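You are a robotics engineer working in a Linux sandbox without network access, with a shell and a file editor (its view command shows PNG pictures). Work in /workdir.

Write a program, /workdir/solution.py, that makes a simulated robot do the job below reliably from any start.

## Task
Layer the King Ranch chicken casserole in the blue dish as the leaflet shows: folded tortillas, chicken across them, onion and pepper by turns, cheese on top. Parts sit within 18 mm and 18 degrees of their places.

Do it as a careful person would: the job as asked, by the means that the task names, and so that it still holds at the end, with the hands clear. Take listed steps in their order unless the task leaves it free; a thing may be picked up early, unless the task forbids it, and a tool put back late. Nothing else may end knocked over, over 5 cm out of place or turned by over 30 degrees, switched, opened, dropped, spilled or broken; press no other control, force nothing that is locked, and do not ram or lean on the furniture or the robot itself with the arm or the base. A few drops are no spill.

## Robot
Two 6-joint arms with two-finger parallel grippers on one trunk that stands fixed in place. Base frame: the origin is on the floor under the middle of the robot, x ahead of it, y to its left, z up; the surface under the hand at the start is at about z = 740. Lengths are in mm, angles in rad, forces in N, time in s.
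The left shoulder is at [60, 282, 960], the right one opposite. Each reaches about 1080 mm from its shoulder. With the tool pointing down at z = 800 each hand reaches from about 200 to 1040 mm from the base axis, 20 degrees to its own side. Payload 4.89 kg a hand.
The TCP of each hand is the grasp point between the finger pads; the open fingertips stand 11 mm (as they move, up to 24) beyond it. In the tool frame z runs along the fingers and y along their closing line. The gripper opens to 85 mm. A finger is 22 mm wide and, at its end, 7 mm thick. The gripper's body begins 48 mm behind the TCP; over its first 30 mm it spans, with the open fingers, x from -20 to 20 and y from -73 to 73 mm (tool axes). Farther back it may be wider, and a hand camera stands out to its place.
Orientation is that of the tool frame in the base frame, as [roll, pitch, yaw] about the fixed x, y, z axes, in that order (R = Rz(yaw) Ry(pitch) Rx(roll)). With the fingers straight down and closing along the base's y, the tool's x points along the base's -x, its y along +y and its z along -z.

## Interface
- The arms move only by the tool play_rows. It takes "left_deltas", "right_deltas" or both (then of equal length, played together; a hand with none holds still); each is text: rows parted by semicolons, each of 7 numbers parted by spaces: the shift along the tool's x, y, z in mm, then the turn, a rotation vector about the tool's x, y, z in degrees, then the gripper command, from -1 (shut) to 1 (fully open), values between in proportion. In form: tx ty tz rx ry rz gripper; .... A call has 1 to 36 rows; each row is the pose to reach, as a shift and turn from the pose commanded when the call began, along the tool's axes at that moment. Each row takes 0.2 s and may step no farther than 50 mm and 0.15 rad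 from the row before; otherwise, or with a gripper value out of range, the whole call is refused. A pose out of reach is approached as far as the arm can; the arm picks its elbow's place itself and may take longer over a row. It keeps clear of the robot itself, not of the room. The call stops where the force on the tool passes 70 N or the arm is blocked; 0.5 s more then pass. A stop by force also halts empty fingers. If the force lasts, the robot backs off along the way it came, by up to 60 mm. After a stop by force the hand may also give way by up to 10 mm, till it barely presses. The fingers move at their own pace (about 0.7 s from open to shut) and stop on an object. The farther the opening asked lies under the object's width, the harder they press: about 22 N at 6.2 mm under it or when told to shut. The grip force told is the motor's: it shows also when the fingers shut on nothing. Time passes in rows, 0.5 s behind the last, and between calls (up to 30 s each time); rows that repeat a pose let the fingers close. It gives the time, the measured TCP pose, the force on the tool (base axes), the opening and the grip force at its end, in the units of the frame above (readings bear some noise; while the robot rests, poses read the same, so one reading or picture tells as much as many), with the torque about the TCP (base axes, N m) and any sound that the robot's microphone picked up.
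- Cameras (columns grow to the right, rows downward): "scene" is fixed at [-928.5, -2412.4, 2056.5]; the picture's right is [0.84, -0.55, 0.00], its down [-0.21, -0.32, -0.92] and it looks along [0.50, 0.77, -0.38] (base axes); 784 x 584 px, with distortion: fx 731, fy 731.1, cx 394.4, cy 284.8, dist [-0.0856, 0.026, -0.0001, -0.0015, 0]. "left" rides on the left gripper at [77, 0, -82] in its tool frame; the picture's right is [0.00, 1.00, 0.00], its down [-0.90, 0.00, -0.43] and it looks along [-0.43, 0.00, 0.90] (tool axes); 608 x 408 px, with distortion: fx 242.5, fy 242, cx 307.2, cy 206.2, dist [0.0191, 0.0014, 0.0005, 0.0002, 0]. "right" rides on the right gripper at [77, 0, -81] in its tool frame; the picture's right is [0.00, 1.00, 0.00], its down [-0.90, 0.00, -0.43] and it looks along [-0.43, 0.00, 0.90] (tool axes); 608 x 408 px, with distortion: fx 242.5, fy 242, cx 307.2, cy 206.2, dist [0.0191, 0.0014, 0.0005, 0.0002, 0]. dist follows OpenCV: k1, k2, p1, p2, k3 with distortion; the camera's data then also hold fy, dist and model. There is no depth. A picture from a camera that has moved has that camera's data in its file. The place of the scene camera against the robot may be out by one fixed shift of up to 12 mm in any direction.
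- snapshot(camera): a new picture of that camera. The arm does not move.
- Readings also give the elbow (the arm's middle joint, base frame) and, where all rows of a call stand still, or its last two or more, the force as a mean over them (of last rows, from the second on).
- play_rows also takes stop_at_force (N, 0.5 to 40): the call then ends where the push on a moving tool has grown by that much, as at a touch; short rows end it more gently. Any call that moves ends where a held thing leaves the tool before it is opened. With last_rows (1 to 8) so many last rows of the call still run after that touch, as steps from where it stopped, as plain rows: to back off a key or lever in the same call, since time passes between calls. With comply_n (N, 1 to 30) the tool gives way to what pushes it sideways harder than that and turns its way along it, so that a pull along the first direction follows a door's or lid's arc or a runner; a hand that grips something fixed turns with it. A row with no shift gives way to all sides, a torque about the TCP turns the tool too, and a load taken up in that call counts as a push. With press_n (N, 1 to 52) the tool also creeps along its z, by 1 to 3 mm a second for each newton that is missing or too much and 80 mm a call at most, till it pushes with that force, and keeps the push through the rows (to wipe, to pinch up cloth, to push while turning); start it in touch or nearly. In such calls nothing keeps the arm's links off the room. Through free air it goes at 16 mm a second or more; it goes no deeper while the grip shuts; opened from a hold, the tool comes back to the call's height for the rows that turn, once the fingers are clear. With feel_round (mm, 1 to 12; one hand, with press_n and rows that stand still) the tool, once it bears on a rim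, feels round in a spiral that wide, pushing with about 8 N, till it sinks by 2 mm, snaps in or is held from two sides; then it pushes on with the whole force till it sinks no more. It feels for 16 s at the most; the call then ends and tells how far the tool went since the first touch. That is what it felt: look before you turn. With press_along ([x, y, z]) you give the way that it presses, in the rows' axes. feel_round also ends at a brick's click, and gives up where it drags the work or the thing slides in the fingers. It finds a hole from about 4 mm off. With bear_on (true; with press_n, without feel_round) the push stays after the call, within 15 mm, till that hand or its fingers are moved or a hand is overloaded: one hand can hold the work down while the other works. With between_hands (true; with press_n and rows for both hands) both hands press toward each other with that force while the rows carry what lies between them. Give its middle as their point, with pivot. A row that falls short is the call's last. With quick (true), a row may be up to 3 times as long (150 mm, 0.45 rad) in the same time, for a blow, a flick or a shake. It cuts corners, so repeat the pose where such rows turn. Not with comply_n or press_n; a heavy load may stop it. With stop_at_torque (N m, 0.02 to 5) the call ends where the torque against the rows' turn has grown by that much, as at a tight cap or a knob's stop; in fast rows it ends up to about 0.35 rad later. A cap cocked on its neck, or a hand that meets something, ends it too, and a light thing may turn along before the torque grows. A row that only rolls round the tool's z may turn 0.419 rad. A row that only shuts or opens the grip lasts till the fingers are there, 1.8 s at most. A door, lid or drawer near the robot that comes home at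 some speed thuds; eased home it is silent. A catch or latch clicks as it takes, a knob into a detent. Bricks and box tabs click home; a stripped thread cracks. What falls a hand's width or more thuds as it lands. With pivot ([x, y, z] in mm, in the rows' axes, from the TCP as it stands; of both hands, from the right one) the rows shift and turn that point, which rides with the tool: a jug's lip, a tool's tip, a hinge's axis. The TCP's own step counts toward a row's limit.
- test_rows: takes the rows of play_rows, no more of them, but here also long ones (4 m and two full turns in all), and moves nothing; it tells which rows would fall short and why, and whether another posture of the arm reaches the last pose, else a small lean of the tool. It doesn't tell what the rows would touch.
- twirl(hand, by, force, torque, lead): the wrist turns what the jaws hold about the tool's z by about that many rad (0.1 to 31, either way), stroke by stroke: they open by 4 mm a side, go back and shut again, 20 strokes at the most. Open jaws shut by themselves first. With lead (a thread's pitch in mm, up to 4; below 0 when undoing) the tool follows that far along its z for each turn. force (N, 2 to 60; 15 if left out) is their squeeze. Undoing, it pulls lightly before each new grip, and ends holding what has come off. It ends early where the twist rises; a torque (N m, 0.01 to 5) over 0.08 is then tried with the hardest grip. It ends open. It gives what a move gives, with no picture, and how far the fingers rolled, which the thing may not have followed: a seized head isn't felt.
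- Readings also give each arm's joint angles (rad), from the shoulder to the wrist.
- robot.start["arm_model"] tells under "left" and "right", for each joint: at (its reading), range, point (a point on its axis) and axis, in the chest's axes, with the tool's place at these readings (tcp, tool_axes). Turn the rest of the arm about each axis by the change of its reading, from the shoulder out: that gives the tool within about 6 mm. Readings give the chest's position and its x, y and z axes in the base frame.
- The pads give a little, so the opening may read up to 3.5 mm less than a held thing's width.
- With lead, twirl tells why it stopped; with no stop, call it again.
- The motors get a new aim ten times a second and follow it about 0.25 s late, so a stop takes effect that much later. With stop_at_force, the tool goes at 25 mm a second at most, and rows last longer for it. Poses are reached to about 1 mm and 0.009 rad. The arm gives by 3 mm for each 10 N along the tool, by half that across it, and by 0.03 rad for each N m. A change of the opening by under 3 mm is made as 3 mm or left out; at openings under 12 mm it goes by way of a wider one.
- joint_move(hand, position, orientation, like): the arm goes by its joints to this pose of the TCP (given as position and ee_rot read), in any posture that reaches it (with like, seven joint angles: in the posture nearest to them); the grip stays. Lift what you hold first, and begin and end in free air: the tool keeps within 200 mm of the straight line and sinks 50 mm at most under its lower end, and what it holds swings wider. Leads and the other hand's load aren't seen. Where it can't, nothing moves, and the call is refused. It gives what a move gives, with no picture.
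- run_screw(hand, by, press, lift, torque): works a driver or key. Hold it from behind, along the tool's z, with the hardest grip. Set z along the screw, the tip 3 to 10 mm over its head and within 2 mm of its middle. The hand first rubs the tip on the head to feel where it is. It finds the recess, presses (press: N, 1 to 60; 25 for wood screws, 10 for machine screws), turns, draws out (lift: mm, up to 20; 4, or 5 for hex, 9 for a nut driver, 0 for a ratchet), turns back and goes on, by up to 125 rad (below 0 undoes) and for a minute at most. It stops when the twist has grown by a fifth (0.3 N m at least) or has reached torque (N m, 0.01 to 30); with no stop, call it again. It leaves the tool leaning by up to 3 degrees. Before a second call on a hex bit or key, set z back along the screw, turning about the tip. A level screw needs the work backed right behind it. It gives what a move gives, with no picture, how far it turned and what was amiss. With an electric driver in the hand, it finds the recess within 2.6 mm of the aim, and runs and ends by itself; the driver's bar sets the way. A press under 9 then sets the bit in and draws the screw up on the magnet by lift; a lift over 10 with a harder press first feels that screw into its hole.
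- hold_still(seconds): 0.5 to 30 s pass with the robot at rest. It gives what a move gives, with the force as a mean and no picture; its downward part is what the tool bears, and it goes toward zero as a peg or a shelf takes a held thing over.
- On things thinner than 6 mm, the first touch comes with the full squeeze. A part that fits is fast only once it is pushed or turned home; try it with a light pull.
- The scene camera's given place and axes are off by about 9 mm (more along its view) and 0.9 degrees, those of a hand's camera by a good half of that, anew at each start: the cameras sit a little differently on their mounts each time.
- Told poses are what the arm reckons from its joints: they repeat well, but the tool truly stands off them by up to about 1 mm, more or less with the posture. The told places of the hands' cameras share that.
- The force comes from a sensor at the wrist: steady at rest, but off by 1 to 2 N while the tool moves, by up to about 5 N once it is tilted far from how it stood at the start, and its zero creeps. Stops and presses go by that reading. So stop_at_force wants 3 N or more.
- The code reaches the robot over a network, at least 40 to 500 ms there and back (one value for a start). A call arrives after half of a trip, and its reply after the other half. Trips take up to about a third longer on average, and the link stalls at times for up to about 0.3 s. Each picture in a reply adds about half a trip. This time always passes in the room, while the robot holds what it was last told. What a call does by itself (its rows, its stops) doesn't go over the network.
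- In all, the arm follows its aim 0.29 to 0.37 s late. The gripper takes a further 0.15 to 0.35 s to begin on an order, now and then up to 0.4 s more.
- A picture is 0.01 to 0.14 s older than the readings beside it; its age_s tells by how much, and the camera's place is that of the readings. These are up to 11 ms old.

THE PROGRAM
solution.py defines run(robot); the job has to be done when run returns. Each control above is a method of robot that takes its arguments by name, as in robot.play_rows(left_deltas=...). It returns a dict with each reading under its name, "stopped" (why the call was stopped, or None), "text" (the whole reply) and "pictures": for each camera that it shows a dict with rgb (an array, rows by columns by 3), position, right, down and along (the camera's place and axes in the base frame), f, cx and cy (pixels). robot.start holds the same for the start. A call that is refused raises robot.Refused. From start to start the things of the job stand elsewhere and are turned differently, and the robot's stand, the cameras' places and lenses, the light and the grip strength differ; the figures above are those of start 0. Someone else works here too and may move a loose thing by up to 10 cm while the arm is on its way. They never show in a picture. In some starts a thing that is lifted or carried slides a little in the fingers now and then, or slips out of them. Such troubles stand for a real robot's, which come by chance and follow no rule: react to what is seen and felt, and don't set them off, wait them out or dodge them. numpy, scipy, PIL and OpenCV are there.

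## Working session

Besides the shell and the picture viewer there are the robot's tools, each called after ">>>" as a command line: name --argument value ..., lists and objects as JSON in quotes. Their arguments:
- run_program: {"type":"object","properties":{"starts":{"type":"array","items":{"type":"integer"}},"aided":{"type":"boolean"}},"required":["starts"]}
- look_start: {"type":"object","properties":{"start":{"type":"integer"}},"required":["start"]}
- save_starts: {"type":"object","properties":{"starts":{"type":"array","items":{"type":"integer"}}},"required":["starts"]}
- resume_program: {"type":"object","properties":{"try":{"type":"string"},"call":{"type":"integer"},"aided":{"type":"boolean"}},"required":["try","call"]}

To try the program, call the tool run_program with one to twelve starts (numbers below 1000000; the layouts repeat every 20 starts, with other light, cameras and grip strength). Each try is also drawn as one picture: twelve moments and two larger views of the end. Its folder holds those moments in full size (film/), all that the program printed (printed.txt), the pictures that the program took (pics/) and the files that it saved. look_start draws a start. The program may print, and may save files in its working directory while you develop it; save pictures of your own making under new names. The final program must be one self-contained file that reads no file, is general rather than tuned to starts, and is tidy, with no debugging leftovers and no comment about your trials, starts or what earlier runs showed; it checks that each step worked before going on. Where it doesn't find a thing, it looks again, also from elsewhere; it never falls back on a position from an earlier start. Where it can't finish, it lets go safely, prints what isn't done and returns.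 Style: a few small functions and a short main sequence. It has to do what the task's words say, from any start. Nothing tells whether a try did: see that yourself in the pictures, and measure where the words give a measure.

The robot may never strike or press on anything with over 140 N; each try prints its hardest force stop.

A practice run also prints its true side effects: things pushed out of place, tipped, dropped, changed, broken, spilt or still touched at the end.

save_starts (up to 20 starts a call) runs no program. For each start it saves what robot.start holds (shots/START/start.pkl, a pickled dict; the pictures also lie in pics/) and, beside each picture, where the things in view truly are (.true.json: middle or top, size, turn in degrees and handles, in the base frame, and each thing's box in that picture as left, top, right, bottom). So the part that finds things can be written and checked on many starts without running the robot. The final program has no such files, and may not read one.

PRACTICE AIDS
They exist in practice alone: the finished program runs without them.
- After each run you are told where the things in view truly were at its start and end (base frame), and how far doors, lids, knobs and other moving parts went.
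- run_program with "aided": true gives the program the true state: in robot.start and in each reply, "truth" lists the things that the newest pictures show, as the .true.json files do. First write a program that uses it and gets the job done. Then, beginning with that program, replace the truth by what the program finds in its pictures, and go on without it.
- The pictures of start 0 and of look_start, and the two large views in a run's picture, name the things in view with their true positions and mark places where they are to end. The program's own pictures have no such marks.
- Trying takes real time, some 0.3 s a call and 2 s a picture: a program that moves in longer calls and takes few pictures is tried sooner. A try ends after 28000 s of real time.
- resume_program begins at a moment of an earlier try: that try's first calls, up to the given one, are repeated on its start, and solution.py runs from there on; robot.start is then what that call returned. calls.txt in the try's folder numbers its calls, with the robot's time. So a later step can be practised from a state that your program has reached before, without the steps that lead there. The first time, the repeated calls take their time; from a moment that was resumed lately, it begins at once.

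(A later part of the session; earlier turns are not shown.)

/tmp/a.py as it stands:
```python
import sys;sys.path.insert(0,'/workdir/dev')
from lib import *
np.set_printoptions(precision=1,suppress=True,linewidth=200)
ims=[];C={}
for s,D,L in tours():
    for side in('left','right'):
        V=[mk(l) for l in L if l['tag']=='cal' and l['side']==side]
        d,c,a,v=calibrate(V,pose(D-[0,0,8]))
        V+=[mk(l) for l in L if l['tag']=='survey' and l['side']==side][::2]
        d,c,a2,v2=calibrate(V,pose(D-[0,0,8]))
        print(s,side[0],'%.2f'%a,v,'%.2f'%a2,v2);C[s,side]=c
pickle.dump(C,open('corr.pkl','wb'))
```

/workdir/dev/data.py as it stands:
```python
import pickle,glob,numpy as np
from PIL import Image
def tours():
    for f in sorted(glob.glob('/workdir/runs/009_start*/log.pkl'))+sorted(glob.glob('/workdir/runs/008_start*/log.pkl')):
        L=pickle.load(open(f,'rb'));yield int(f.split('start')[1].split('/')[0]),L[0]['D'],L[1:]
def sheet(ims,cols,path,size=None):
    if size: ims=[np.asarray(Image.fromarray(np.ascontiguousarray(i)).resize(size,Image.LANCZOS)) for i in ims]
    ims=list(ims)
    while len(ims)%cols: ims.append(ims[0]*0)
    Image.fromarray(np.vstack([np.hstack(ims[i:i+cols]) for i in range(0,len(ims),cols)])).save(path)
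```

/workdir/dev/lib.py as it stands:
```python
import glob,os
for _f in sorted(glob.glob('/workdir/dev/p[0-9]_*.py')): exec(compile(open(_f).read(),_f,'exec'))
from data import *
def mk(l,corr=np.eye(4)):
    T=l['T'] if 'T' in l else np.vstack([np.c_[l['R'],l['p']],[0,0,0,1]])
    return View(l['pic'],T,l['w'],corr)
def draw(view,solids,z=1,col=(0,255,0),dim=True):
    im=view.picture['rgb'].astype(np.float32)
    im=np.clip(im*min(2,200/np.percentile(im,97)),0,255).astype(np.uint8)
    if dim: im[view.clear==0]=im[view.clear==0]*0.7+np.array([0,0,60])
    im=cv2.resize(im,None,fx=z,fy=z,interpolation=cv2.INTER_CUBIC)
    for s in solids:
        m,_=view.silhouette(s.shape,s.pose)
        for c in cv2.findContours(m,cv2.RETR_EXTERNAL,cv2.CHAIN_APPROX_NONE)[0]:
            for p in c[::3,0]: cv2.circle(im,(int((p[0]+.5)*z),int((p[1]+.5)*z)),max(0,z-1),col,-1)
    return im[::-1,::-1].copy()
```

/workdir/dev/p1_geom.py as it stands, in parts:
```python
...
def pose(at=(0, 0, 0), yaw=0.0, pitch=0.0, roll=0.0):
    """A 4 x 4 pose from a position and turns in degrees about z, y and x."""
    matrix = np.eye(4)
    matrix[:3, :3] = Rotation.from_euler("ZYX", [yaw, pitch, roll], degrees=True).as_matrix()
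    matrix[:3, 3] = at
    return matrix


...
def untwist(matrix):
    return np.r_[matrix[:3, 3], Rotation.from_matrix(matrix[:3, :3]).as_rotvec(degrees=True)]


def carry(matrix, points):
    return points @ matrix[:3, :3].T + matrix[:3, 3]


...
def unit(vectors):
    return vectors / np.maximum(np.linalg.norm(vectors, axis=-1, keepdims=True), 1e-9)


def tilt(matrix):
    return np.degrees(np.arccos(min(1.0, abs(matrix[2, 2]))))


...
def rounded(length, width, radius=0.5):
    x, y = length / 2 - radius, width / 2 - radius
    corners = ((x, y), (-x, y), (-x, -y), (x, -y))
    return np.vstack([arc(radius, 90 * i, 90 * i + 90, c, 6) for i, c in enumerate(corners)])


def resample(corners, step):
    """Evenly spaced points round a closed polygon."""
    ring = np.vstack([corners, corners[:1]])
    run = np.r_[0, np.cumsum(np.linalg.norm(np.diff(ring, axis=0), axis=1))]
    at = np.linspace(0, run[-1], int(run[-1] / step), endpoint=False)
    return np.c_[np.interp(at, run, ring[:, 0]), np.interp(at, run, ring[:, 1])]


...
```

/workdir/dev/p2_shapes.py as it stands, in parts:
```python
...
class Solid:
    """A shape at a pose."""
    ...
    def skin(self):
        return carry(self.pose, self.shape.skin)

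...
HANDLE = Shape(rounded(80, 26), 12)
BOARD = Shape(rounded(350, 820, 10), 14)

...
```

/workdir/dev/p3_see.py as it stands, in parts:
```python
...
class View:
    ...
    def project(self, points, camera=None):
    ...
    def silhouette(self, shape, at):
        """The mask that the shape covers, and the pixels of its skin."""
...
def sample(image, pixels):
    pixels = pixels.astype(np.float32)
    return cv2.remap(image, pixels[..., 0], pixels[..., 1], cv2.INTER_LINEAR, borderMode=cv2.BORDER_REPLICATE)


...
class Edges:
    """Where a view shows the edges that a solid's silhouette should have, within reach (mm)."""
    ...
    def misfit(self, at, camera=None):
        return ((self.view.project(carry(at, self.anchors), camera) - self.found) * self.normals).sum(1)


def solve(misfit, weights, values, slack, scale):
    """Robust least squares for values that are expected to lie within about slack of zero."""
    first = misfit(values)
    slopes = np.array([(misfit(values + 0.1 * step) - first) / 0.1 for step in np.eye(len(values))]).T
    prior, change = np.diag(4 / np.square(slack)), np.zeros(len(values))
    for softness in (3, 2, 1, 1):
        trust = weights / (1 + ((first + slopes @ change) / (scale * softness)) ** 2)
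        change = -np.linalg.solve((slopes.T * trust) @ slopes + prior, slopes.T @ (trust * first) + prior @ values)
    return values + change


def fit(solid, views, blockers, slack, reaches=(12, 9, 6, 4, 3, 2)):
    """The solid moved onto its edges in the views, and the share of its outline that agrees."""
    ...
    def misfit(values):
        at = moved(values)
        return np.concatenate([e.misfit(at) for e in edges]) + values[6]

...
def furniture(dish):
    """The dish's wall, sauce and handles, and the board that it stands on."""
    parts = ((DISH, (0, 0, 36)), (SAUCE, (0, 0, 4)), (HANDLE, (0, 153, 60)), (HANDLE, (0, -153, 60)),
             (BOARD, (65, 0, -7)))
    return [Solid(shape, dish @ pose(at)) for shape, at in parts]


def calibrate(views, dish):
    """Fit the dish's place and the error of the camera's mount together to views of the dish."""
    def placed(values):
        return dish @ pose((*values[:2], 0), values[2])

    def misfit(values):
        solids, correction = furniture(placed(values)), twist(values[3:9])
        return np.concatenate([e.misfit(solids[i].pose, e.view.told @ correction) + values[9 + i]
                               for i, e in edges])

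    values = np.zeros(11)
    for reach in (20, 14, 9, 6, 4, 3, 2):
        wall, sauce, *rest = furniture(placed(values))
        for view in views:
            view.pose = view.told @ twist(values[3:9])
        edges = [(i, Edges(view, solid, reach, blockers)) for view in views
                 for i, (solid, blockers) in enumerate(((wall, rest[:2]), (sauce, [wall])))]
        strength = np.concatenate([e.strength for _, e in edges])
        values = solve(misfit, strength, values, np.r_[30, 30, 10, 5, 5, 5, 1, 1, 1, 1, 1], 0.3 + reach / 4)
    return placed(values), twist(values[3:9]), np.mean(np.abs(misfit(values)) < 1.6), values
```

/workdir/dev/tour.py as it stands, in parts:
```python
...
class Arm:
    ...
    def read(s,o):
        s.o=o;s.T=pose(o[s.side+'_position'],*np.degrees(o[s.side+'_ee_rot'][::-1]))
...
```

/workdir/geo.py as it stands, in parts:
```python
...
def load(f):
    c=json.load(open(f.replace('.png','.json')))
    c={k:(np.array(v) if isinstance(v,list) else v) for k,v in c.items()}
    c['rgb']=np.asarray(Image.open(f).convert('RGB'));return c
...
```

```bash
cd /workdir/dev; python - <<'E'
s=open('p3_see.py').read()
s=s.replace("trust = weights / (1 + ((first + slopes @ change) / (scale * softness)) ** 2)","trust = weights / (scale ** 2 + ((first + slopes @ change) / softness) ** 2) / 4")
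s=s.replace("np.r_[30, 30, 10, 5, 5, 5, 1, 1, 1, 1, 1]","np.r_[30, 30, 10, 7, 7, 12, 0.8, 0.8, 0.8, 1, 1]")
s=s.replace("(20, 14, 9, 6, 4, 3, 2)","(20, 20, 14, 9, 6, 4, 3, 2)")
open('p3_see.py','w').write(s)
E
python /tmp/a.py | cut -c1-140
cat >> lib.py <<'E'
KIND={'folded tortilla':TORTILLA,'chicken piece':CHICKEN,'half onion slice':ONION,'green pepper strip':GREEN_PEPPER,'red pepper strip':RED_PEPPER,'cheese slice':CHEESE}
NAME={v:k for k,v in KIND.items()}
def tsolid(t):
    sh=KIND[t['name']]
    return Solid(sh,pose(t['centre'],t['yaw']+(90 if sh not in(CHICKEN,CHEESE) else 0)))
def alltruth(L):
    seen={}
    for l in L:
        for t in l['truth']:
            if t['name'] in KIND: seen.setdefault((t['name'],tuple(np.round(np.array(t['centre'])/1))),t)
    return list(seen.values())
np.set_printoptions(precision=1,suppress=True,linewidth=200)
E
cat > /tmp/b.py <<'E'
import sys;sys.path.insert(0,'/workdir/dev')
from lib import *
import time
C=pickle.load(open('corr.pkl','rb'))
for s,D,L in tours():
    F=furniture(pose(D-[0,0,8]))
    G={}
    for l in L:
        if l['tag'][0]=='close': G.setdefault((l['side'],l['tag'][1],tuple(l['tag'][2])),[]).append(l)
    for (side,name,c),ls in G.items():
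        t=[t for t in alltruth(L) if tuple(t['centre'])==c][0]
        if t['tilt']>0: continue
        V=[mk(l,C[s,side]) for l in ls[:2]]
        t0=time.time();so,a=fit(tsolid(t),V,F[:1],(10,10,10,15,15,15))
        print(s,side[0],name[:9],'%.2f'%a,untwist(np.linalg.inv(tsolid(t).pose)@so.pose),t['centre'][2],'%.2f'%(time.time()-t0))
E
python /tmp/b.py | sort -k3,3 -s
```

```text
10 l 0.93 [ 0.3  1.4  0.6 -5.6  2.4 -1.8  0.3 -0.4 -0.1  0.5 -0.2] 0.92 [ 0.3  1.4  0.  -4.9  1.9 -1.5  0.2 -0.6  0.4  0.3 -0.3]
10 r 0.93 [-0.4  0.3  0.1  0.6 -1.4  2.   0.3 -0.2 -0.1  0.5 -0.2] 0.91 [-0.4  0.3 -0.1  1.5 -1.8  2.3  0.2 -0.4 -0.1  0.3 -0.3]
11 l 0.91 [ 1.   0.6  0.1 -2.  -0.3 -7.   0.1  0.   0.   0.8 -0. ] 0.91 [ 0.9  0.7 -0.1 -2.  -0.7 -5.9  0.1 -0.   0.3  0.2 -0.3]
11 r 0.90 [-0.3 -0.5 -0.4 -1.1 -0.5 -0.9 -0.3  0.2  0.1  0.7 -0.1] 0.88 [-0.3 -0.5 -0.1 -1.8 -1.2 -0.4 -0.3  0.4 -0.1  0.4 -0.2]
12 l 0.94 [-1.2 -0.2  0.1  1.9  4.8  0.4 -0.2  0.5  0.2  0.7 -0.1] 0.93 [-1.2 -0.3  0.   2.2  4.6  0.4 -0.2  0.4  0.3  0.6 -0.1]
12 r 0.94 [ 1.4 -0.   0.6  3.  -2.8 -8.4  0.   0.4  0.2  0.8 -0.1] 0.92 [ 1.3  0.  -0.   2.4 -3.5 -7.7 -0.1  0.3  0.8  0.5 -0.2]
13 l 0.93 [ 0.3  1.2  0.3 -0.6  0.8 -4.1 -0.5 -0.2 -0.1  0.7 -0.2] 0.94 [ 0.3  1.2  0.1 -1.4  0.9 -3.7 -0.5 -0.2  0.2  0.5 -0.3]
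13 r 0.93 [ 0.2  0.6  0.  -2.4  1.4  0.8 -0.1 -0.2 -0.   0.9 -0.1] 0.94 [ 0.2  0.6  0.  -2.4  1.3  0.9 -0.1 -0.2  0.   0.8 -0.2]
14 l 0.92 [ 0.8  0.9  0.1  6.1 -1.   7.8  0.1  0.4  0.1  0.6 -0.1] 0.89 [ 0.7  0.9  0.   6.1 -1.2  8.2  0.1  0.4  0.2  0.4 -0.2]
14 r 0.94 [-0.6  0.1  0.6 -2.7  0.6 -9.3  0.2 -0.2 -0.1  0.6 -0.1] 0.95 [-0.6  0.   0.1 -2.5  0.2 -9.4  0.1 -0.4  0.5  0.7 -0.1]
16 l 0.93 [ 0.8 -0.4 -0.2 -1.1  1.8 -7.2  0.2  0.1  0.1  0.4 -0.2] 0.90 [ 0.7 -0.5  0.  -1.4  1.2 -6.8  0.1  0.2 -0.1  0.2 -0.4]
16 r 0.93 [ 0.1  1.1 -0.   1.  -1.3  2.1  0.1 -0.5 -0.3  0.6 -0.2] 0.91 [ 0.   1.1  0.   0.7 -1.7  2.3  0.1 -0.4 -0.3  0.5 -0.2]
18 l 0.92 [-0.2  1.3 -0.4  7.5 -1.   8.   0.3  0.2  0.   0.6 -0.1] 0.89 [-0.2  1.3  0.1  6.7 -1.2  8.2  0.3  0.5 -0.3  0.5 -0.1]
18 r 0.93 [ 1.3  0.6  0.7  5.1  2.7 -3.1 -0.1  0.1 -0.   0.7 -0.1] 0.94 [ 1.3  0.6 -0.1  5.4  2.5 -3.5 -0.1 -0.2  0.7  1.  -0. ]
2 l 0.93 [-0.1 -0.5  0.   0.6  0.   1.5 -0.   0.2  0.1  0.6 -0.2] 0.90 [-0.1 -0.5 -0.  -0.1 -0.4  1.9 -0.1  0.3  0.2  0.4 -0.3]
2 r 0.93 [ 0.1 -0.  -0.2  1.6  4.9 -4.5 -0.2  0.3  0.1  0.7 -0.1] 0.90 [ 0.   0.  -0.1  1.3  4.1 -4.  -0.3  0.4 -0.   0.4 -0.3]
4 l 0.92 [-0.2  0.4 -0.  -3.7  2.7 12.7 -0.3 -0.3 -0.1  1.1  0. ] 0.93 [-0.2  0.4 -0.  -4.3  2.8 13.2 -0.2 -0.2 -0.1  0.9 -0.1]
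4 r 0.93 [ 1.   0.7 -0.1  3.9  0.8  2.1  0.2 -0.4 -0.2  1.1 -0.1] 0.94 [ 1.   0.8  0.1  3.7  0.5  1.9  0.1 -0.3 -0.4  1.1 -0.1]
5 l 0.94 [ 0.2 -0.4  0.3 -1.8 -0.9  2.  -0.4  0.   0.   0.7 -0.1] 0.90 [ 0.1 -0.4 -0.  -1.4 -1.2  2.4 -0.5 -0.2  0.3  0.4 -0.2]
5 r 0.93 [-0.6  1.1 -0.3  2.1  6.2  2.1 -0.3 -0.1 -0.1  0.7 -0.2] 0.89 [-0.6  1.1 -0.1  2.   5.5  2.3 -0.4  0.  -0.2  0.5 -0.3]
7 l 0.92 [-0.5  1.6  0.4  3.4  2.3  2.7 -0.3 -0.4 -0.2  0.8 -0.1] 0.93 [-0.6  1.6  0.2  3.4  2.3  3.2 -0.2 -0.5 -0.   0.5 -0.2]
7 r 0.93 [ 1.  -0.2 -0.4 -2.  -0.9 -6.7 -0.2  0.2  0.1  0.6 -0.1] 0.93 [ 1.  -0.2  0.  -3.1 -1.4 -6.1 -0.3  0.5 -0.2  0.3 -0.3]
9 l 0.92 [-0.3 -0.5 -0.4 -1.  -0.5  9.6  0.2 -0.1 -0.   0.8 -0.1] 0.93 [-0.3 -0.5  0.  -1.5 -0.6  9.9  0.2  0.1 -0.4  0.6 -0.2]
9 r 0.92 [ 1.7  0.4 -0.3 -0.3 -1.4 12.9 -0.   0.   0.   0.6 -0.2] 0.91 [ 1.7  0.4 -0.1 -0.5 -1.8 13.1 -0.1  0.1 -0.1  0.4 -0.3]
21 l 0.93 [ 0.3 -0.  -0.2 -1.4 -3.7 -2.9 -0.   0.1 -0.1  0.5 -0.1] 0.92 [ 0.2 -0.   0.  -1.6 -4.3 -2.1 -0.1  0.2 -0.3  0.  -0.4]
21 r 0.93 [-0.6  0.1 -0.5  6.2  2.7 -2.4 -0.  -0.2 -0.1  0.6 -0.1] 0.93 [-0.5  0.1 -0.2  6.1  2.8 -2.7 -0.  -0.1 -0.4  0.8 -0. ]
23 l 0.94 [-1.3  0.6  0.3  4.   2.5  3.2 -0.1 -0.3  0.   0.5 -0.1] 0.93 [-1.3  0.6 -0.   4.5  2.4  3.4 -0.2 -0.4  0.3  0.4 -0.2]
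23 r 0.92 [ 1.2  0.2 -0.1  1.3 -1.6  6.5  0.1 -0.2 -0.1  0.9  0.1] 0.88 [ 1.1  0.3 -0.1  1.3 -1.9  7.1  0.1 -0.2 -0.   0.5 -0.1]
10 r cheese sl 1.00 [-0.8  0.3  0.1  0.1 -1.1 -0.2] 759.0 0.04
10 l cheese sl 1.00 [-0.1  1.3  0.3  1.5 -1.1 -0.1] 759.0 0.04
11 r cheese sl 1.00 [ 0.3  0.4 -0.9 -0.7  0.9 -0.4] 759.0 0.04
11 l cheese sl 1.00 [-1.5  0.5 -0.9  0.2 -1.1 -0.4] 759.0 0.04
12 r cheese sl 1.00 [ 1.7  0.2 -0.4  1.5 -0.3  0.1] 759.0 0.04
12 l cheese sl 1.00 [-1.7 -0.  -0.4 -1.1  1.1 -0. ] 759.0 0.04
13 r cheese sl 1.00 [ 0.8  0.1 -0.5 -2.4  0.2 -0.1] 759.0 0.03
13 l cheese sl 1.00 [-0.8  0.3 -0.6 -0.8  1.6  0.7] 759.0 0.04
14 r cheese sl 1.00 [ 0.9 -0.   0.7 -3.2  0.5 -0.1] 759.0 0.04
14 l cheese sl 1.00 [ 0.5 -0.6 -0.7  1.3 -1.5 -0.2] 759.0 0.04
16 r cheese sl 1.00 [-0.4  0.2 -0.6  0.5  2.3 -0.3] 759.0 0.04
16 l cheese sl 1.00 [ 0.4 -0.7 -0.6  2.7 -0.8 -0.3] 759.0 0.04
18 r cheese sl 1.00 [-0.1 -1.2  0.4  0.5 -2.3  0.5] 759.0 0.04
18 l cheese sl 0.99 [ 0.1  1.4 -0.3  4.1 -0.3  0.3] 759.0 0.04
2 r cheese sl 1.00 [ 0.2 -0.4 -0.5  0.4 -1.4 -0.3] 759.0 0.04
2 l cheese sl 1.00 [ 0.6  0.5 -0.9 -0.3 -0.3  0.5] 759.0 0.03
4 r cheese sl 1.00 [-1.1 -0.2  1.1 -2.7 -0.4  0.2] 759.0 0.04
4 l cheese sl 1.00 [-0.6 -0.7 -0.4 -1.4 -0.1 -0. ] 759.0 0.04
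5 r cheese sl 1.00 [-1.2 -0.4 -1.8  0.3  1.6 -0.3] 759.0 0.04
5 l cheese sl 1.00 [-0.1  0.4 -1.3 -1.4 -1.   0. ] 759.0 0.04
7 r cheese sl 1.00 [-0.7 -0.8 -0.3  0.1 -1.3  0.6] 759.0 0.04
7 l cheese sl 1.00 [-0.8 -1.6 -0.  -0.2 -0.2  0.4] 759.0 0.03
9 r cheese sl 1.00 [ 0.   1.5 -1.   0.9  1.4 -0.3] 759.0 0.03
21 r cheese sl 1.00 [-0.5  0.8  0.1 -1.8 -3.2  0.5] 759.0 0.03
21 l cheese sl 1.00 [ 0.4 -0.3 -1.4  1.9 -0.9  0.2] 759.0 0.03
10 r chicken p 1.00 [-0.3 -0.5 -0.4  5.6  1.  -0.2] 763.0 0.06
11 r chicken p 0.90 [ 0.9  0.1 -0.1 -0.8  2.8 -0.5] 749.0 0.04
12 r chicken p 0.95 [ 1.7  0.8  0.3  4.8  1.6 -0.1] 763.0 0.03
13 r chicken p 0.94 [ 0.5  0.5  0.4  1.9 -0.2 -0.5] 763.0 0.04
14 r chicken p 0.91 [ 0.3 -0.7  0.9  6.1  0.7  0.2] 749.0 0.03
2 r chicken p 0.94 [ 0.8  0.1  0.6  2.3  1.  -0.7] 763.0 0.04
4 r chicken p 0.94 [-1.2  0.3  0.6  6.8  0.4  0.4] 763.0 0.04
5 r chicken p 0.95 [-0.8 -0.9 -0.3  7.1  1.4 -0.4] 763.0 0.04
7 r chicken p 0.95 [-1.2 -0.8 -0.3 -1.6  0.3 -0.2] 763.0 0.04
9 r chicken p 0.92 [-1.5 -0.6  0.7 -3.5  0.8 -0.3] 763.0 0.03
21 r chicken p 0.92 [ 0.7  0.7  0.6 -3.   2.1 -0.4] 749.0 0.04
10 l folded to 0.86 [ 0.9 -0.8 -0.8 -6.1  0.4 -0.4] 761.0 0.04
11 l folded to 0.92 [ 1.1 -0.9 -2.9 -8.3  0.1  0.1] 761.0 0.04
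12 l folded to 0.89 [ 0.5  1.9 -1.1 -7.3  1.3 -0.3] 761.0 0.04
14 l folded to 0.82 [ 0.1  1.5  1.2 -5.7  0.2 -0.3] 761.0 0.04
16 l folded to 0.87 [-1.  -0.4 -1.4 -4.9 -0.3  0.3] 761.0 0.04
18 l folded to 0.80 [-1.3  0.3  0.7 -4.4  0.3  0.2] 761.0 0.04
2 l folded to 0.90 [ 1.2 -0.3 -2.9  2.5 -0.2  0.2] 761.0 0.04
4 l folded to 0.83 [-0.6 -0.3  2.8 -4.8 -0.1 -0.2] 761.0 0.05
10 l green pep 0.92 [-0.1 -1.4 -1.3  3.8 -2.6  1.2] 761.0 0.04
11 l green pep 0.88 [-1.1  1.3  0.  -6.  -2.6 -0.4] 747.0 0.03
12 l green pep 0.90 [-0.9  1.2 -0.5 -1.4 -0.2  0.8] 761.0 0.04
14 l green pep 0.83 [-1.3  0.4  1.9 -3.3 -1.  -0.2] 747.0 0.03
16 l green pep 0.95 [ 1.1 -0.3 -0.8 -0.7 -0.6  0.8] 761.0 0.05
18 l green pep 0.93 [ 0.   1.3  0.2 -1.  -1.   1.3] 761.0 0.03
2 l green pep 0.93 [ 0.1  1.   1.4  1.8 -0.5 -1.4] 761.0 0.04
4 l green pep 0.92 [-0.5  1.1 -0.5  0.2  0.2  0.1] 761.0 0.04
5 l green pep 0.85 [ 0.1  0.   0.5 -7.6 -0.7 -0.6] 761.0 0.03
7 l green pep 0.90 [-0.7  2.1  1.2 -0.1 -0.7  1.3] 761.0 0.03
21 r half onio 1.00 [ 0.6  1.1 -0.1 -2.1 -1.7 -0.6] 761.0 0.03
10 l red peppe 0.84 [ -0.7   1.   -0.6 -11.8  -1.    0.1] 761.0 0.04
13 l red peppe 0.95 [-0.   0.3  0.  -3.8  1.3  0.8] 761.0 0.03
16 l red peppe 0.94 [-0.2 -1.3 -1.8 10.7  1.5  0.1] 761.0 0.04
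18 l red peppe 0.91 [-0.3  0.5 -1.   9.5 -2.  -0.7] 761.0 0.03
2 l red peppe 0.86 [ 1.  -1.1  0.9 -3.1  1.   0.5] 761.0 0.03
4 l red peppe 0.81 [-0.8  0.8 -1.3 -7.7 -0.1  0.2] 747.0 0.04
5 l red peppe 0.85 [ 0.1  0.4 -0.8  4.5  2.8 -0.2] 761.0 0.03
7 l red peppe 0.94 [-0.3 -1.3  0.4  2.9 -1.2 -0.8] 761.0 0.03Traceback (most recent call last):
  File "/tmp/b.py", line 11, in <module>
    t=[t for t in alltruth(L) if tuple(t['centre'])==c][0]
      ~~~~~~~~~~~~~~~~~~~~~~~~~~~~~~~~~~~~~~~~~~~~~~~~~^^^
IndexError: list index out of range
```

```bash
cd /workdir/dev; cat >> lib.py <<'E'
def closeups():
    C=pickle.load(open('/workdir/dev/corr.pkl','rb'))
    for s,D,L in tours():
        F=furniture(pose(D-[0,0,8]));G={}
        for l in L:
            if l['tag'][0]=='close': G.setdefault((l['side'],l['tag'][1],tuple(l['tag'][2])),[]).append(l)
        for (side,name,c),ls in G.items():
            ts=[t for t in ls[0]['truth'] if t['name']==name]
            if not ts: continue
            t=min(ts,key=lambda t:np.linalg.norm(np.subtract(t['centre'],c)))
            if np.linalg.norm(np.subtract(t['centre'],c))>5: continue
            yield s,side,t,[mk(l,C[s,side]) for l in ls],F
def crop(v,solids,centre,r=75,z=3,dim=False):
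    im=draw(v,[],z,dim=dim)[::-1,::-1].copy()
    for so in solids:
        m,px=v.silhouette(so.shape,so.pose)
        for c in cv2.findContours(m,cv2.RETR_EXTERNAL,cv2.CHAIN_APPROX_NONE)[0]:
            for p in c[::3,0]: cv2.circle(im,(int((p[0]+.5)*z),int((p[1]+.5)*z)),1,(0,255,255),-1)
    u,w=(v.project(np.array(centre,float))*z).astype(int);R=r*z
    im=np.pad(im,((R,R),(R,R),(0,0)));u=np.clip(u,0,608*z);w=np.clip(w,0,408*z)
    return im[w:w+2*R,u:u+2*R][::-1,::-1].copy()
E
cat > /tmp/b.py <<'E'
import sys;sys.path.insert(0,'/workdir/dev')
from lib import *
ims=[]
for s,side,t,V,F in closeups():
    if t['tilt']==0: continue
    so,a=fit(tsolid(t),V[:2],F[:1],(15,15,10,40,30,25),(12,12,9,9,6,4,3,2))
    print(s,side[0],t['name'][:9],'%.2f'%a,so.centre-t['centre'],'tilt',t['tilt'],'%.0f'%tilt(so.pose),t['centre'][2],'low %.1f'%gap(so.skin(),F).min(),'%.1f'%(so.skin()[:,2].min()-740))
    if 'pep' in t['name'] or 'tort' in t['name']: ims.append(crop(V[0],[so],t['centre'],r=85,z=2))
sheet(ims[:25],5,'/workdir/pics/t.png')
E
python /tmp/b.py | sort -k3,3 -s
```

```text
16 r chicken p 0.89 [ 0.9  0.2 -0.7] tilt 12 12 760.0 low -0.2 -0.1
18 r chicken p 0.91 [1.3 0.8 0. ] tilt 12 12 761.0 low 1.7 1.4
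13 l folded to 0.95 [ 1.4  1.2 -3.8] tilt 22 15 755.0 low 1.5 -1.9
5 l folded to 0.80 [ 2.1  0.3 -6.6] tilt 27 27 757.0 low 0.4 -7.2
7 l folded to 0.82 [-0.3  0.6  2.6] tilt 9 9 757.0 low 0.4 1.4
9 l folded to 0.94 [ 0.6  0.2 -3.5] tilt 22 14 755.0 low 2.0 -1.2
13 l green pep 0.06 [-1.  -1.2  1.9] tilt 90 4 752.0 low -5.7 5.0
9 l green pep 0.07 [-1.1  1.9  0.7] tilt 90 2 752.0 low -5.4 3.9
10 r half onio 1.00 [-0.3  0.7 -1. ] tilt 18 19 761.0 low -1.2 -2.2
10 r half onio 1.00 [ 0.1  0.6 -1.2] tilt 18 18 757.0 low -1.2 -1.8
10 r half onio 1.00 [-0.3  1.1 -1.5] tilt 15 16 757.0 low -1.4 -2.1
11 r half onio 1.00 [ 0.1 -0.1 -0.7] tilt 12 13 754.0 low -0.9 -1.1
12 r half onio 1.00 [ 1.3  0.  -0.4] tilt 16 18 757.0 low -0.5 -2.0
12 r half onio 0.97 [ 1.1 -0.2 -1.3] tilt 15 14 759.0 low -2.0 -0.6
13 r half onio 1.00 [ 0.1  0.5 -1.8] tilt 28 27 758.0 low -1.0 -1.1
13 r half onio 1.00 [0.2 0.3 0.1] tilt 19 20 758.0 low -0.9 -1.3
14 r half onio 1.00 [-0.7 -1.2  1.3] tilt 13 10 753.0 low -0.5 -0.8
16 r half onio 0.89 [ 1.3  0.3 -4.8] tilt 27 5 756.0 low -3.5 1.5
18 r half onio 1.00 [ 1.4  0.7 -1.3] tilt 22 21 757.0 low -1.0 -0.5
18 r half onio 1.00 [ 1.1 -0.2  1.2] tilt 19 21 760.0 low 0.2 -0.8
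18 r half onio 1.00 [ 2.   0.7 -0.9] tilt 18 17 756.0 low -1.0 -0.6
2 r half onio 0.89 [-0.8  1.5 -0.4] tilt 28 11 756.0 low -5.1 1.7
4 r half onio 0.98 [1.4 1.  0.4] tilt 14 18 759.0 low -2.3 -1.8
5 r half onio 0.84 [-1.   0.4 -1.6] tilt 21 10 754.0 low -1.5 1.5
5 r half onio 1.00 [-1.1  0.9 -0.7] tilt 17 18 756.0 low -1.0 -1.5
7 r half onio 1.00 [ 1.1  0.4 -1.4] tilt 22 22 755.0 low -1.3 -1.5
9 r half onio 1.00 [ 1.   0.4 -1.7] tilt 25 24 756.0 low 2.7 -1.3
9 r half onio 1.00 [ 0.9  0.2 -0.7] tilt 15 16 759.0 low -0.9 -1.9
21 r half onio 0.85 [-1.4  0.7 -6.4] tilt 25 0 756.0 low -6.6 2.3
11 l red peppe 0.93 [ 1.2  0.3 -1.3] tilt 14 18 759.0 low -0.1 -2.7
12 l red peppe 0.63 [-0.5 -2.7 -1.9] tilt 22 9 757.0 low -5.9 2.6
14 l red peppe 0.65 [ 2.3 -3.4 -0.6] tilt 27 6 758.0 low -7.0 7.0
9 l red peppe 0.92 [-0.6 -0.2 -0.1] tilt 14 18 758.0 low 0.5 -1.6
21 l red peppe 0.10 [4.3 5.5 2.5] tilt 90 11 752.0 low -7.0 5.4
```

View /workdir/pics/t.png

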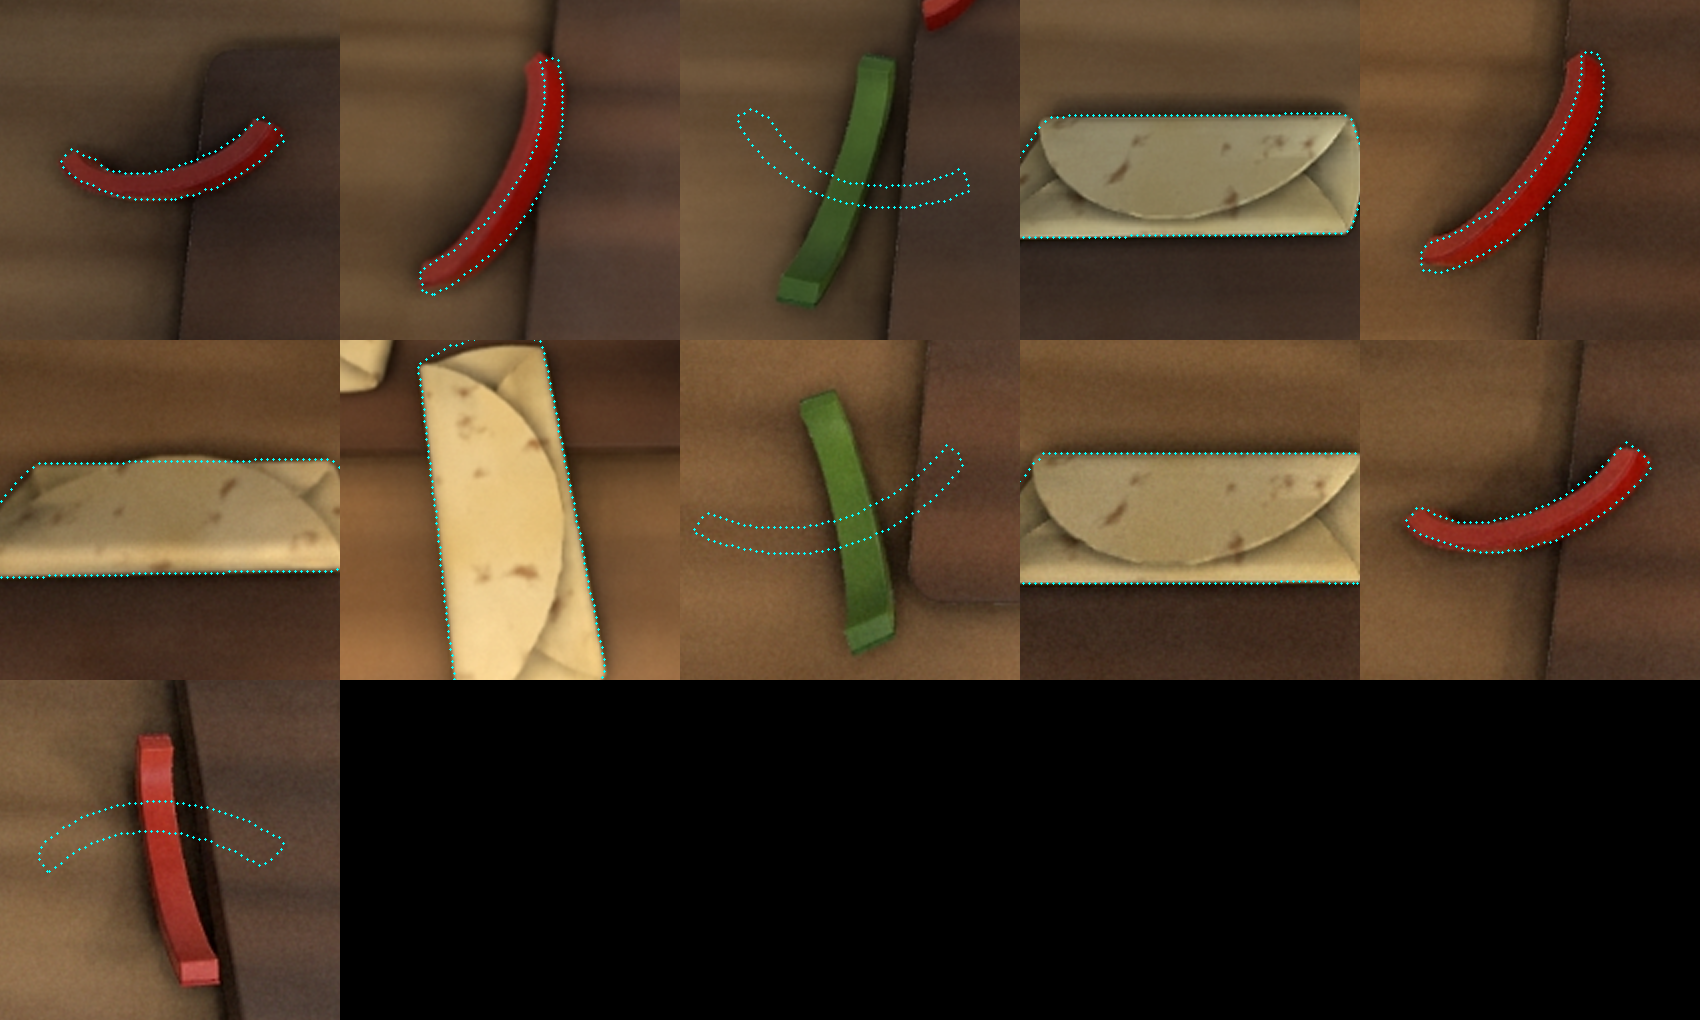

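```bash
cd /workdir/dev; cat > /tmp/b.py <<'E'
import sys;sys.path.insert(0,'/workdir/dev')
from lib import *
C=pickle.load(open('corr.pkl','rb'))
# ortho mosaics at z=754 around board corners
ims=[]
for s,D,L in tours():
    if s not in (4,10,13,21): continue
    xs=np.arange(330,-200,-1.);ys=np.arange(640,-640,-1.)
    P=np.stack(np.broadcast_arrays(xs[:,None]+D[0],ys[None]+D[1],754.),-1)
    best=np.full(P.shape[:2],1e9);out=np.zeros(P.shape,np.uint8)
    for l in L:
        if l['tag'] not in('survey','over'): continue
        v=mk(l,C[s,l['side']]);px=v.project(P)
        d=np.linalg.norm(P-v.pose[:3,3],axis=-1)+1e4*(sample(v.clear,px)==0)
        m=d<best;best[m]=d[m];out[m]=sample(draw(v,[],dim=False)[::-1,::-1].copy(),px)[m]
    b=rounded(350,820,10)+(65,0)
    for p in resample(b,8): cv2.circle(out,(int(640-p[1]),int(330-p[0])),1,(0,255,255),-1)
    ims.append(out)
sheet(ims[:3],1,'/workdir/pics/t.png')
E
python /tmp/b.py
```

```text
(no output)
```

View /workdir/pics/t.png

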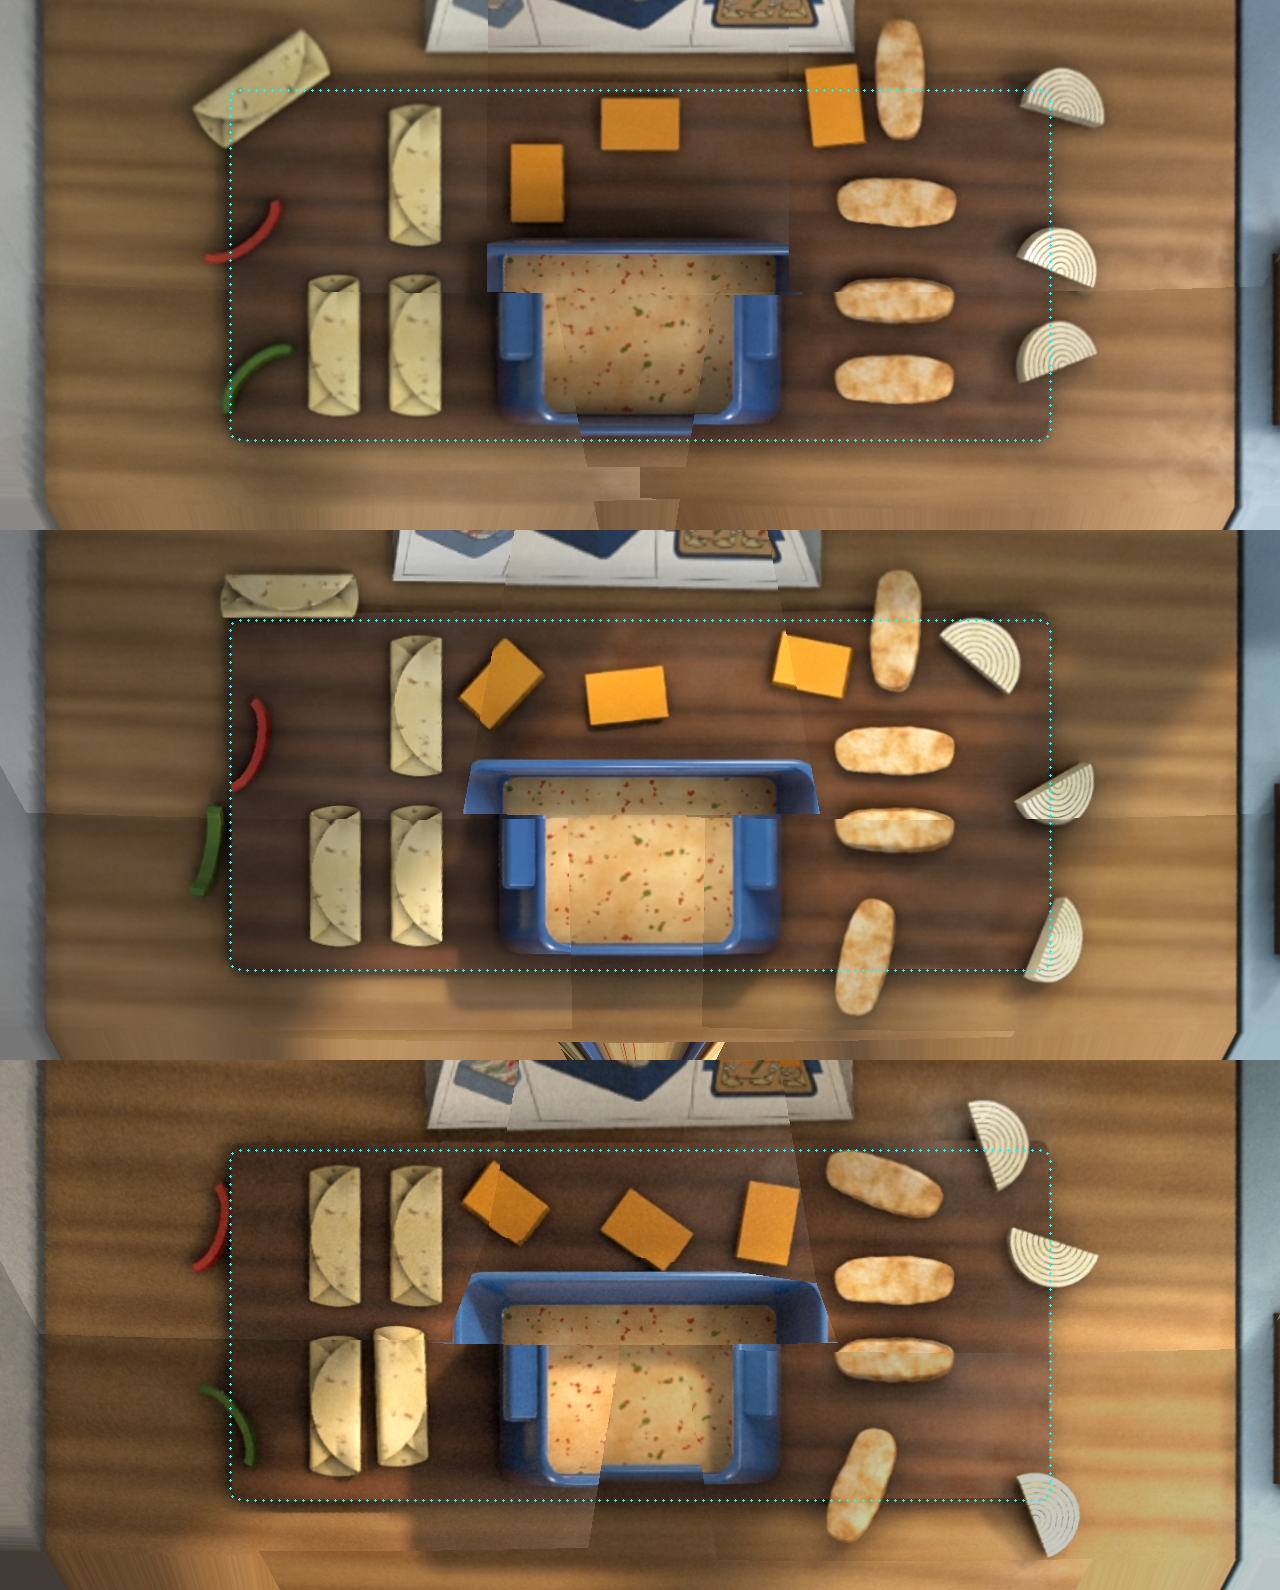

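```bash
cd /workdir/dev; sed -i 's/BOARD = Shape(rounded(350, 820, 10), 14)/BOARD = Shape(rounded(360, 820, 10), 14, tint=(1.5, -2.5, 0))/' p2_shapes.py; sed -i 's/(BOARD, (65, 0, -7))/(BOARD, (70, 0, -7))/' p3_see.py
cat > /tmp/b.py <<'E'
import sys;sys.path.insert(0,'/workdir/dev')
from lib import *
from scipy.optimize import least_squares
C=pickle.load(open('corr.pkl','rb'))
for s,D,L in tours():
    F=furniture(pose(D-[0,0,8]));P=[tsolid(t) for t in alltruth(L)]
    V=[mk(l,C[s,l['side']]) for l in L if l['tag'] in('survey','over')]
    so,a=fit(F[-1],V,P+F[:1],(20,20,.1,.1,.1,3))
    print(s,'%.2f'%a,untwist(np.linalg.inv(F[-1].pose)@so.pose))
# residual against outline angle / view direction
items={'folded tortilla':[],'chicken piece':[],'red pepper strip':[]}
for s,side,t,V,F in closeups():
    if t['tilt']==0 and t['name'] in items:
        so,a=fit(tsolid(t),V,F[:1],(3,3,.1,.1,.1,3))
        for v in V:
            e=Edges(v,so,4,F[:1]);w=carry(so.pose,e.anchors)
            # ray in the part's frame through the found pixel, approximately
            eye=carry(np.linalg.inv(so.pose),v.pose[:3,3]);r=e.misfit(so.pose)
            mm=np.linalg.norm(e.anchors-eye,axis=1)/242
            items[t['name']].append(np.c_[e.anchors,unit(eye-e.anchors),r*mm,e.strength])
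import matplotlib;matplotlib.use('Agg');import matplotlib.pyplot as plt
fig,ax=plt.subplots(3,2,figsize=(14,10))
for i,(n,a) in enumerate(items.items()):
    a=np.vstack(a);a=a[a[:,7]>.7]
    ax[i,0].scatter(a[:,0]+np.random.randn(len(a)),a[:,1]+np.random.randn(len(a)),c=a[:,6],vmin=-2,vmax=2,s=4,cmap='coolwarm');ax[i,0].axis('equal')
    for sg in(1,-1):
        m=(np.abs(a[:,0])<40)&(a[:,1]*sg>0)
        ax[i,1].scatter(np.degrees(np.arctan2(a[m,4]*sg,a[m,5])),a[m,6],s=3,label=str(sg))
    ax[i,1].legend();ax[i,1].set_ylim(-4,4);ax[i,1].grid()
plt.tight_layout();plt.savefig('/workdir/pics/t.png',dpi=80)
E
python /tmp/b.py
```

```text
10 0.69 [2.8 3.3 0.  0.  0.  0.1]
11 0.62 [ 2.5  2.1  0.   0.1  0.  -0.2]
12 0.68 [-1.7  2.2 -0.   0.   0.   0. ]
13 0.64 [ 0.7  2.4 -0.   0.1  0.  -0.3]
14 0.54 [-0.5  1.6 -0.  -0.   0.   0.1]
16 0.69 [ 1.1  2.   0.   0.1 -0.  -0.6]
18 0.64 [ 0.6  3.2 -0.   0.   0.  -0.5]
2 0.61 [ 2.9  1.3 -0.  -0.   0.   0.2]
4 0.53 [ 0.3  3.   0.  -0.  -0.   0.3]
5 0.54 [-2.1  2.6 -0.   0.  -0.  -0.2]
7 0.56 [ 0.8  2.  -0.   0.   0.  -0.3]
9 0.58 [ 0.7  1.9 -0.   0.1 -0.  -0.2]
21 0.56 [ 1.6  1.9 -0.  -0.   0.   0.1]
23 0.71 [ 1.5  2.8 -0.   0.2  0.  -0.2]Traceback (most recent call last):
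  File "/tmp/b.py", line 21, in <module>
    import matplotlib;matplotlib.use('Agg');import matplotlib.pyplot as plt
    ^^^^^^^^^^^^^^^^^
ModuleNotFoundError: No module named 'matplotlib'
```

```bash
cd /workdir/dev; cat > /tmp/b.py <<'E'
import sys;sys.path.insert(0,'/workdir/dev')
from lib import *
items={'folded tortilla':[],'chicken piece':[],'red pepper strip':[]}
C=pickle.load(open('corr.pkl','rb'))
def groups():
    for s,D,L in tours():
        F=furniture(pose(D-[0,0,8]));T=alltruth(L);P=[tsolid(t) for t in T]
        for side in('left','right'):
            V=[mk(l,C[s,side]) for l in L if l['side']==side]
            for t,p in zip(T,P):
                if t['tilt']==0 and t['name'] in items:
                    W=[v for v in V if np.linalg.norm(v.pose[:3,3]-p.centre)<330 and (p.centre-v.pose[:3,3])@v.pose[:3,2]>120]
                    if len(W)>=3: yield t,W,F[:1]+[q for q in P if q is not p]
for t,V,B in groups():
        so,a=fit(tsolid(t),V,B,(3,3,.1,.1,.1,3),(4,3))
        for v in V:
            e=Edges(v,so,4,B)
            eye=carry(np.linalg.inv(so.pose),v.pose[:3,3]);r=e.misfit(so.pose)
            mm=np.linalg.norm(e.anchors-eye,axis=1)/242
            items[t['name']].append(np.c_[e.anchors,unit(eye-e.anchors),r*mm,e.strength])
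for n,a in items.items():
    a=np.vstack(a);a=a[a[:,7]>.7];print(n,len(a),'mad',np.median(np.abs(a[:,6])))
    for lo,hi in((0,20),(20,40),(40,56)):
      for sg in(1,-1):
        m=(np.abs(a[:,0])<hi)&(np.abs(a[:,0])>=lo)&(a[:,1]*sg>0)
        ang=np.degrees(np.arctan2(a[m,4]*sg,a[m,5]))
        print(lo,sg,' '.join('%5.1f'%np.median(a[m,6][np.abs(ang-c)<7.5]) if (np.abs(ang-c)<7.5).sum()>5 else '    -' for c in range(-60,61,15)))
    L=KIND[n].outline[:,0].max()
    for lo,hi in((0,8),(8,16),(16,26)):
      for sg in (1,-1):
        m=(np.abs(a[:,0])>L-14)&(a[:,1]*sg>=lo)&(a[:,1]*sg<hi)
        ang=np.degrees(np.arctan2(a[m,3]*np.sign(a[m,0]),a[m,5]))
        print('end',lo,sg,' '.join('%5.1f'%np.median(a[m,6][np.abs(ang-c)<7.5]) if (np.abs(ang-c)<7.5).sum()>5 else '    -' for c in range(-60,61,15)))
E
python /tmp/b.py
```

```text
folded tortilla 35596 mad 1.1364937540822067
0 1  -3.9  -5.4  -1.7  -0.6  -1.4  -0.8  -0.6  -0.5     -
0 -1  -3.4  -2.4  -1.3  -0.3  -0.1   1.1   3.1   4.2     -
20 1   0.7  -0.8  -0.7  -0.7  -1.5  -0.8  -0.6  -0.5     -
20 -1  -3.4  -2.5  -1.3  -0.3  -0.2   1.1   3.1   4.3     -
40 1   0.9  -0.5  -0.7  -0.7  -1.5  -0.8  -0.6  -0.5     -
40 -1  -3.3  -2.4  -1.3  -0.3  -0.2   1.2   3.0   4.5     -
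end 0 1   6.0   3.7   2.3   1.4   0.2   0.2   0.2   0.5     -
end 0 -1   4.9   3.7   2.1   1.1  -0.2  -0.3  -0.2   0.1     -
end 8 1   6.1   3.4   2.5   1.2   0.3   0.3   0.3   0.5     -
end 8 -1   0.8   1.5   1.1  -0.0  -0.9  -1.3  -1.0  -0.8     -
end 16 1   0.9   1.4   0.7   0.2  -0.2  -0.1  -0.1   0.1     -
end 16 -1  -2.7  -1.5  -1.2  -1.3  -1.4  -1.8  -1.6  -0.6     -
chicken piece 25828 mad 0.6735421535372781
0 1  -0.7  -1.2  -1.5  -0.7  -0.5  -0.6  -0.4  -0.3     -
0 -1  -1.4  -1.8  -1.5  -1.1  -1.2  -1.0  -0.8  -0.3     -
20 1   0.1  -0.3  -0.8   0.1   0.2   0.0  -0.2  -0.1     -
20 -1  -0.6  -0.7  -0.7   0.1   0.1  -0.2  -0.2   0.1     -
40 1   0.4   0.4   0.3   0.5   0.6   0.7   0.4  -0.1     -
40 -1   0.3  -0.1   0.2   0.5   0.4   0.5   0.5   0.9   4.1
end 0 1   1.0   0.5   0.2   0.3   0.3   0.3  -0.1  -0.0     -
end 0 -1   1.2   0.8   0.7   0.9   0.7   0.6   0.5   0.7     -
end 8 1   0.8   0.5   0.5   0.5   0.5   0.4   0.4  -0.1     -
end 8 -1   0.2   0.3   0.8   0.8   0.8   0.9   0.9   1.3     -
end 16 1     -   1.0   1.2   0.9   0.7   0.7   0.8   0.5     -
end 16 -1  -0.2  -0.0   0.4   0.4   0.4   0.5   0.5   0.6     -
red pepper strip 3949 mad 0.9891944845912508
0 1     -     -     -     -     -     -     -     -     -
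0 -1     -  -0.3  -1.1  -1.0  -1.6  -1.0  -0.5  -0.4     -
20 1     -  -0.4  -0.8  -1.0  -1.3  -1.0  -1.0  -0.4     -
20 -1     -  -0.5  -0.9  -1.3  -1.4  -1.2  -1.0  -0.9     -
40 1     -   0.1  -0.1   0.1   0.1   0.1   0.0   0.0     -
40 -1     -     -     -     -     -     -     -     -     -
end 0 1   1.2  -0.5  -0.2  -0.2  -0.4  -0.5  -0.2  -0.1     -
end 0 -1     -  -1.4  -1.0  -1.1  -1.3  -1.1  -1.2  -2.0     -
end 8 1   1.2  -0.1   0.2   0.1  -0.2  -0.4  -0.1   0.0     -
end 8 -1     -     -     -     -     -     -     -     -     -
end 16 1     -     -     -     -     -     -     -     -     -
end 16 -1     -     -     -     -     -     -     -     -     -
```

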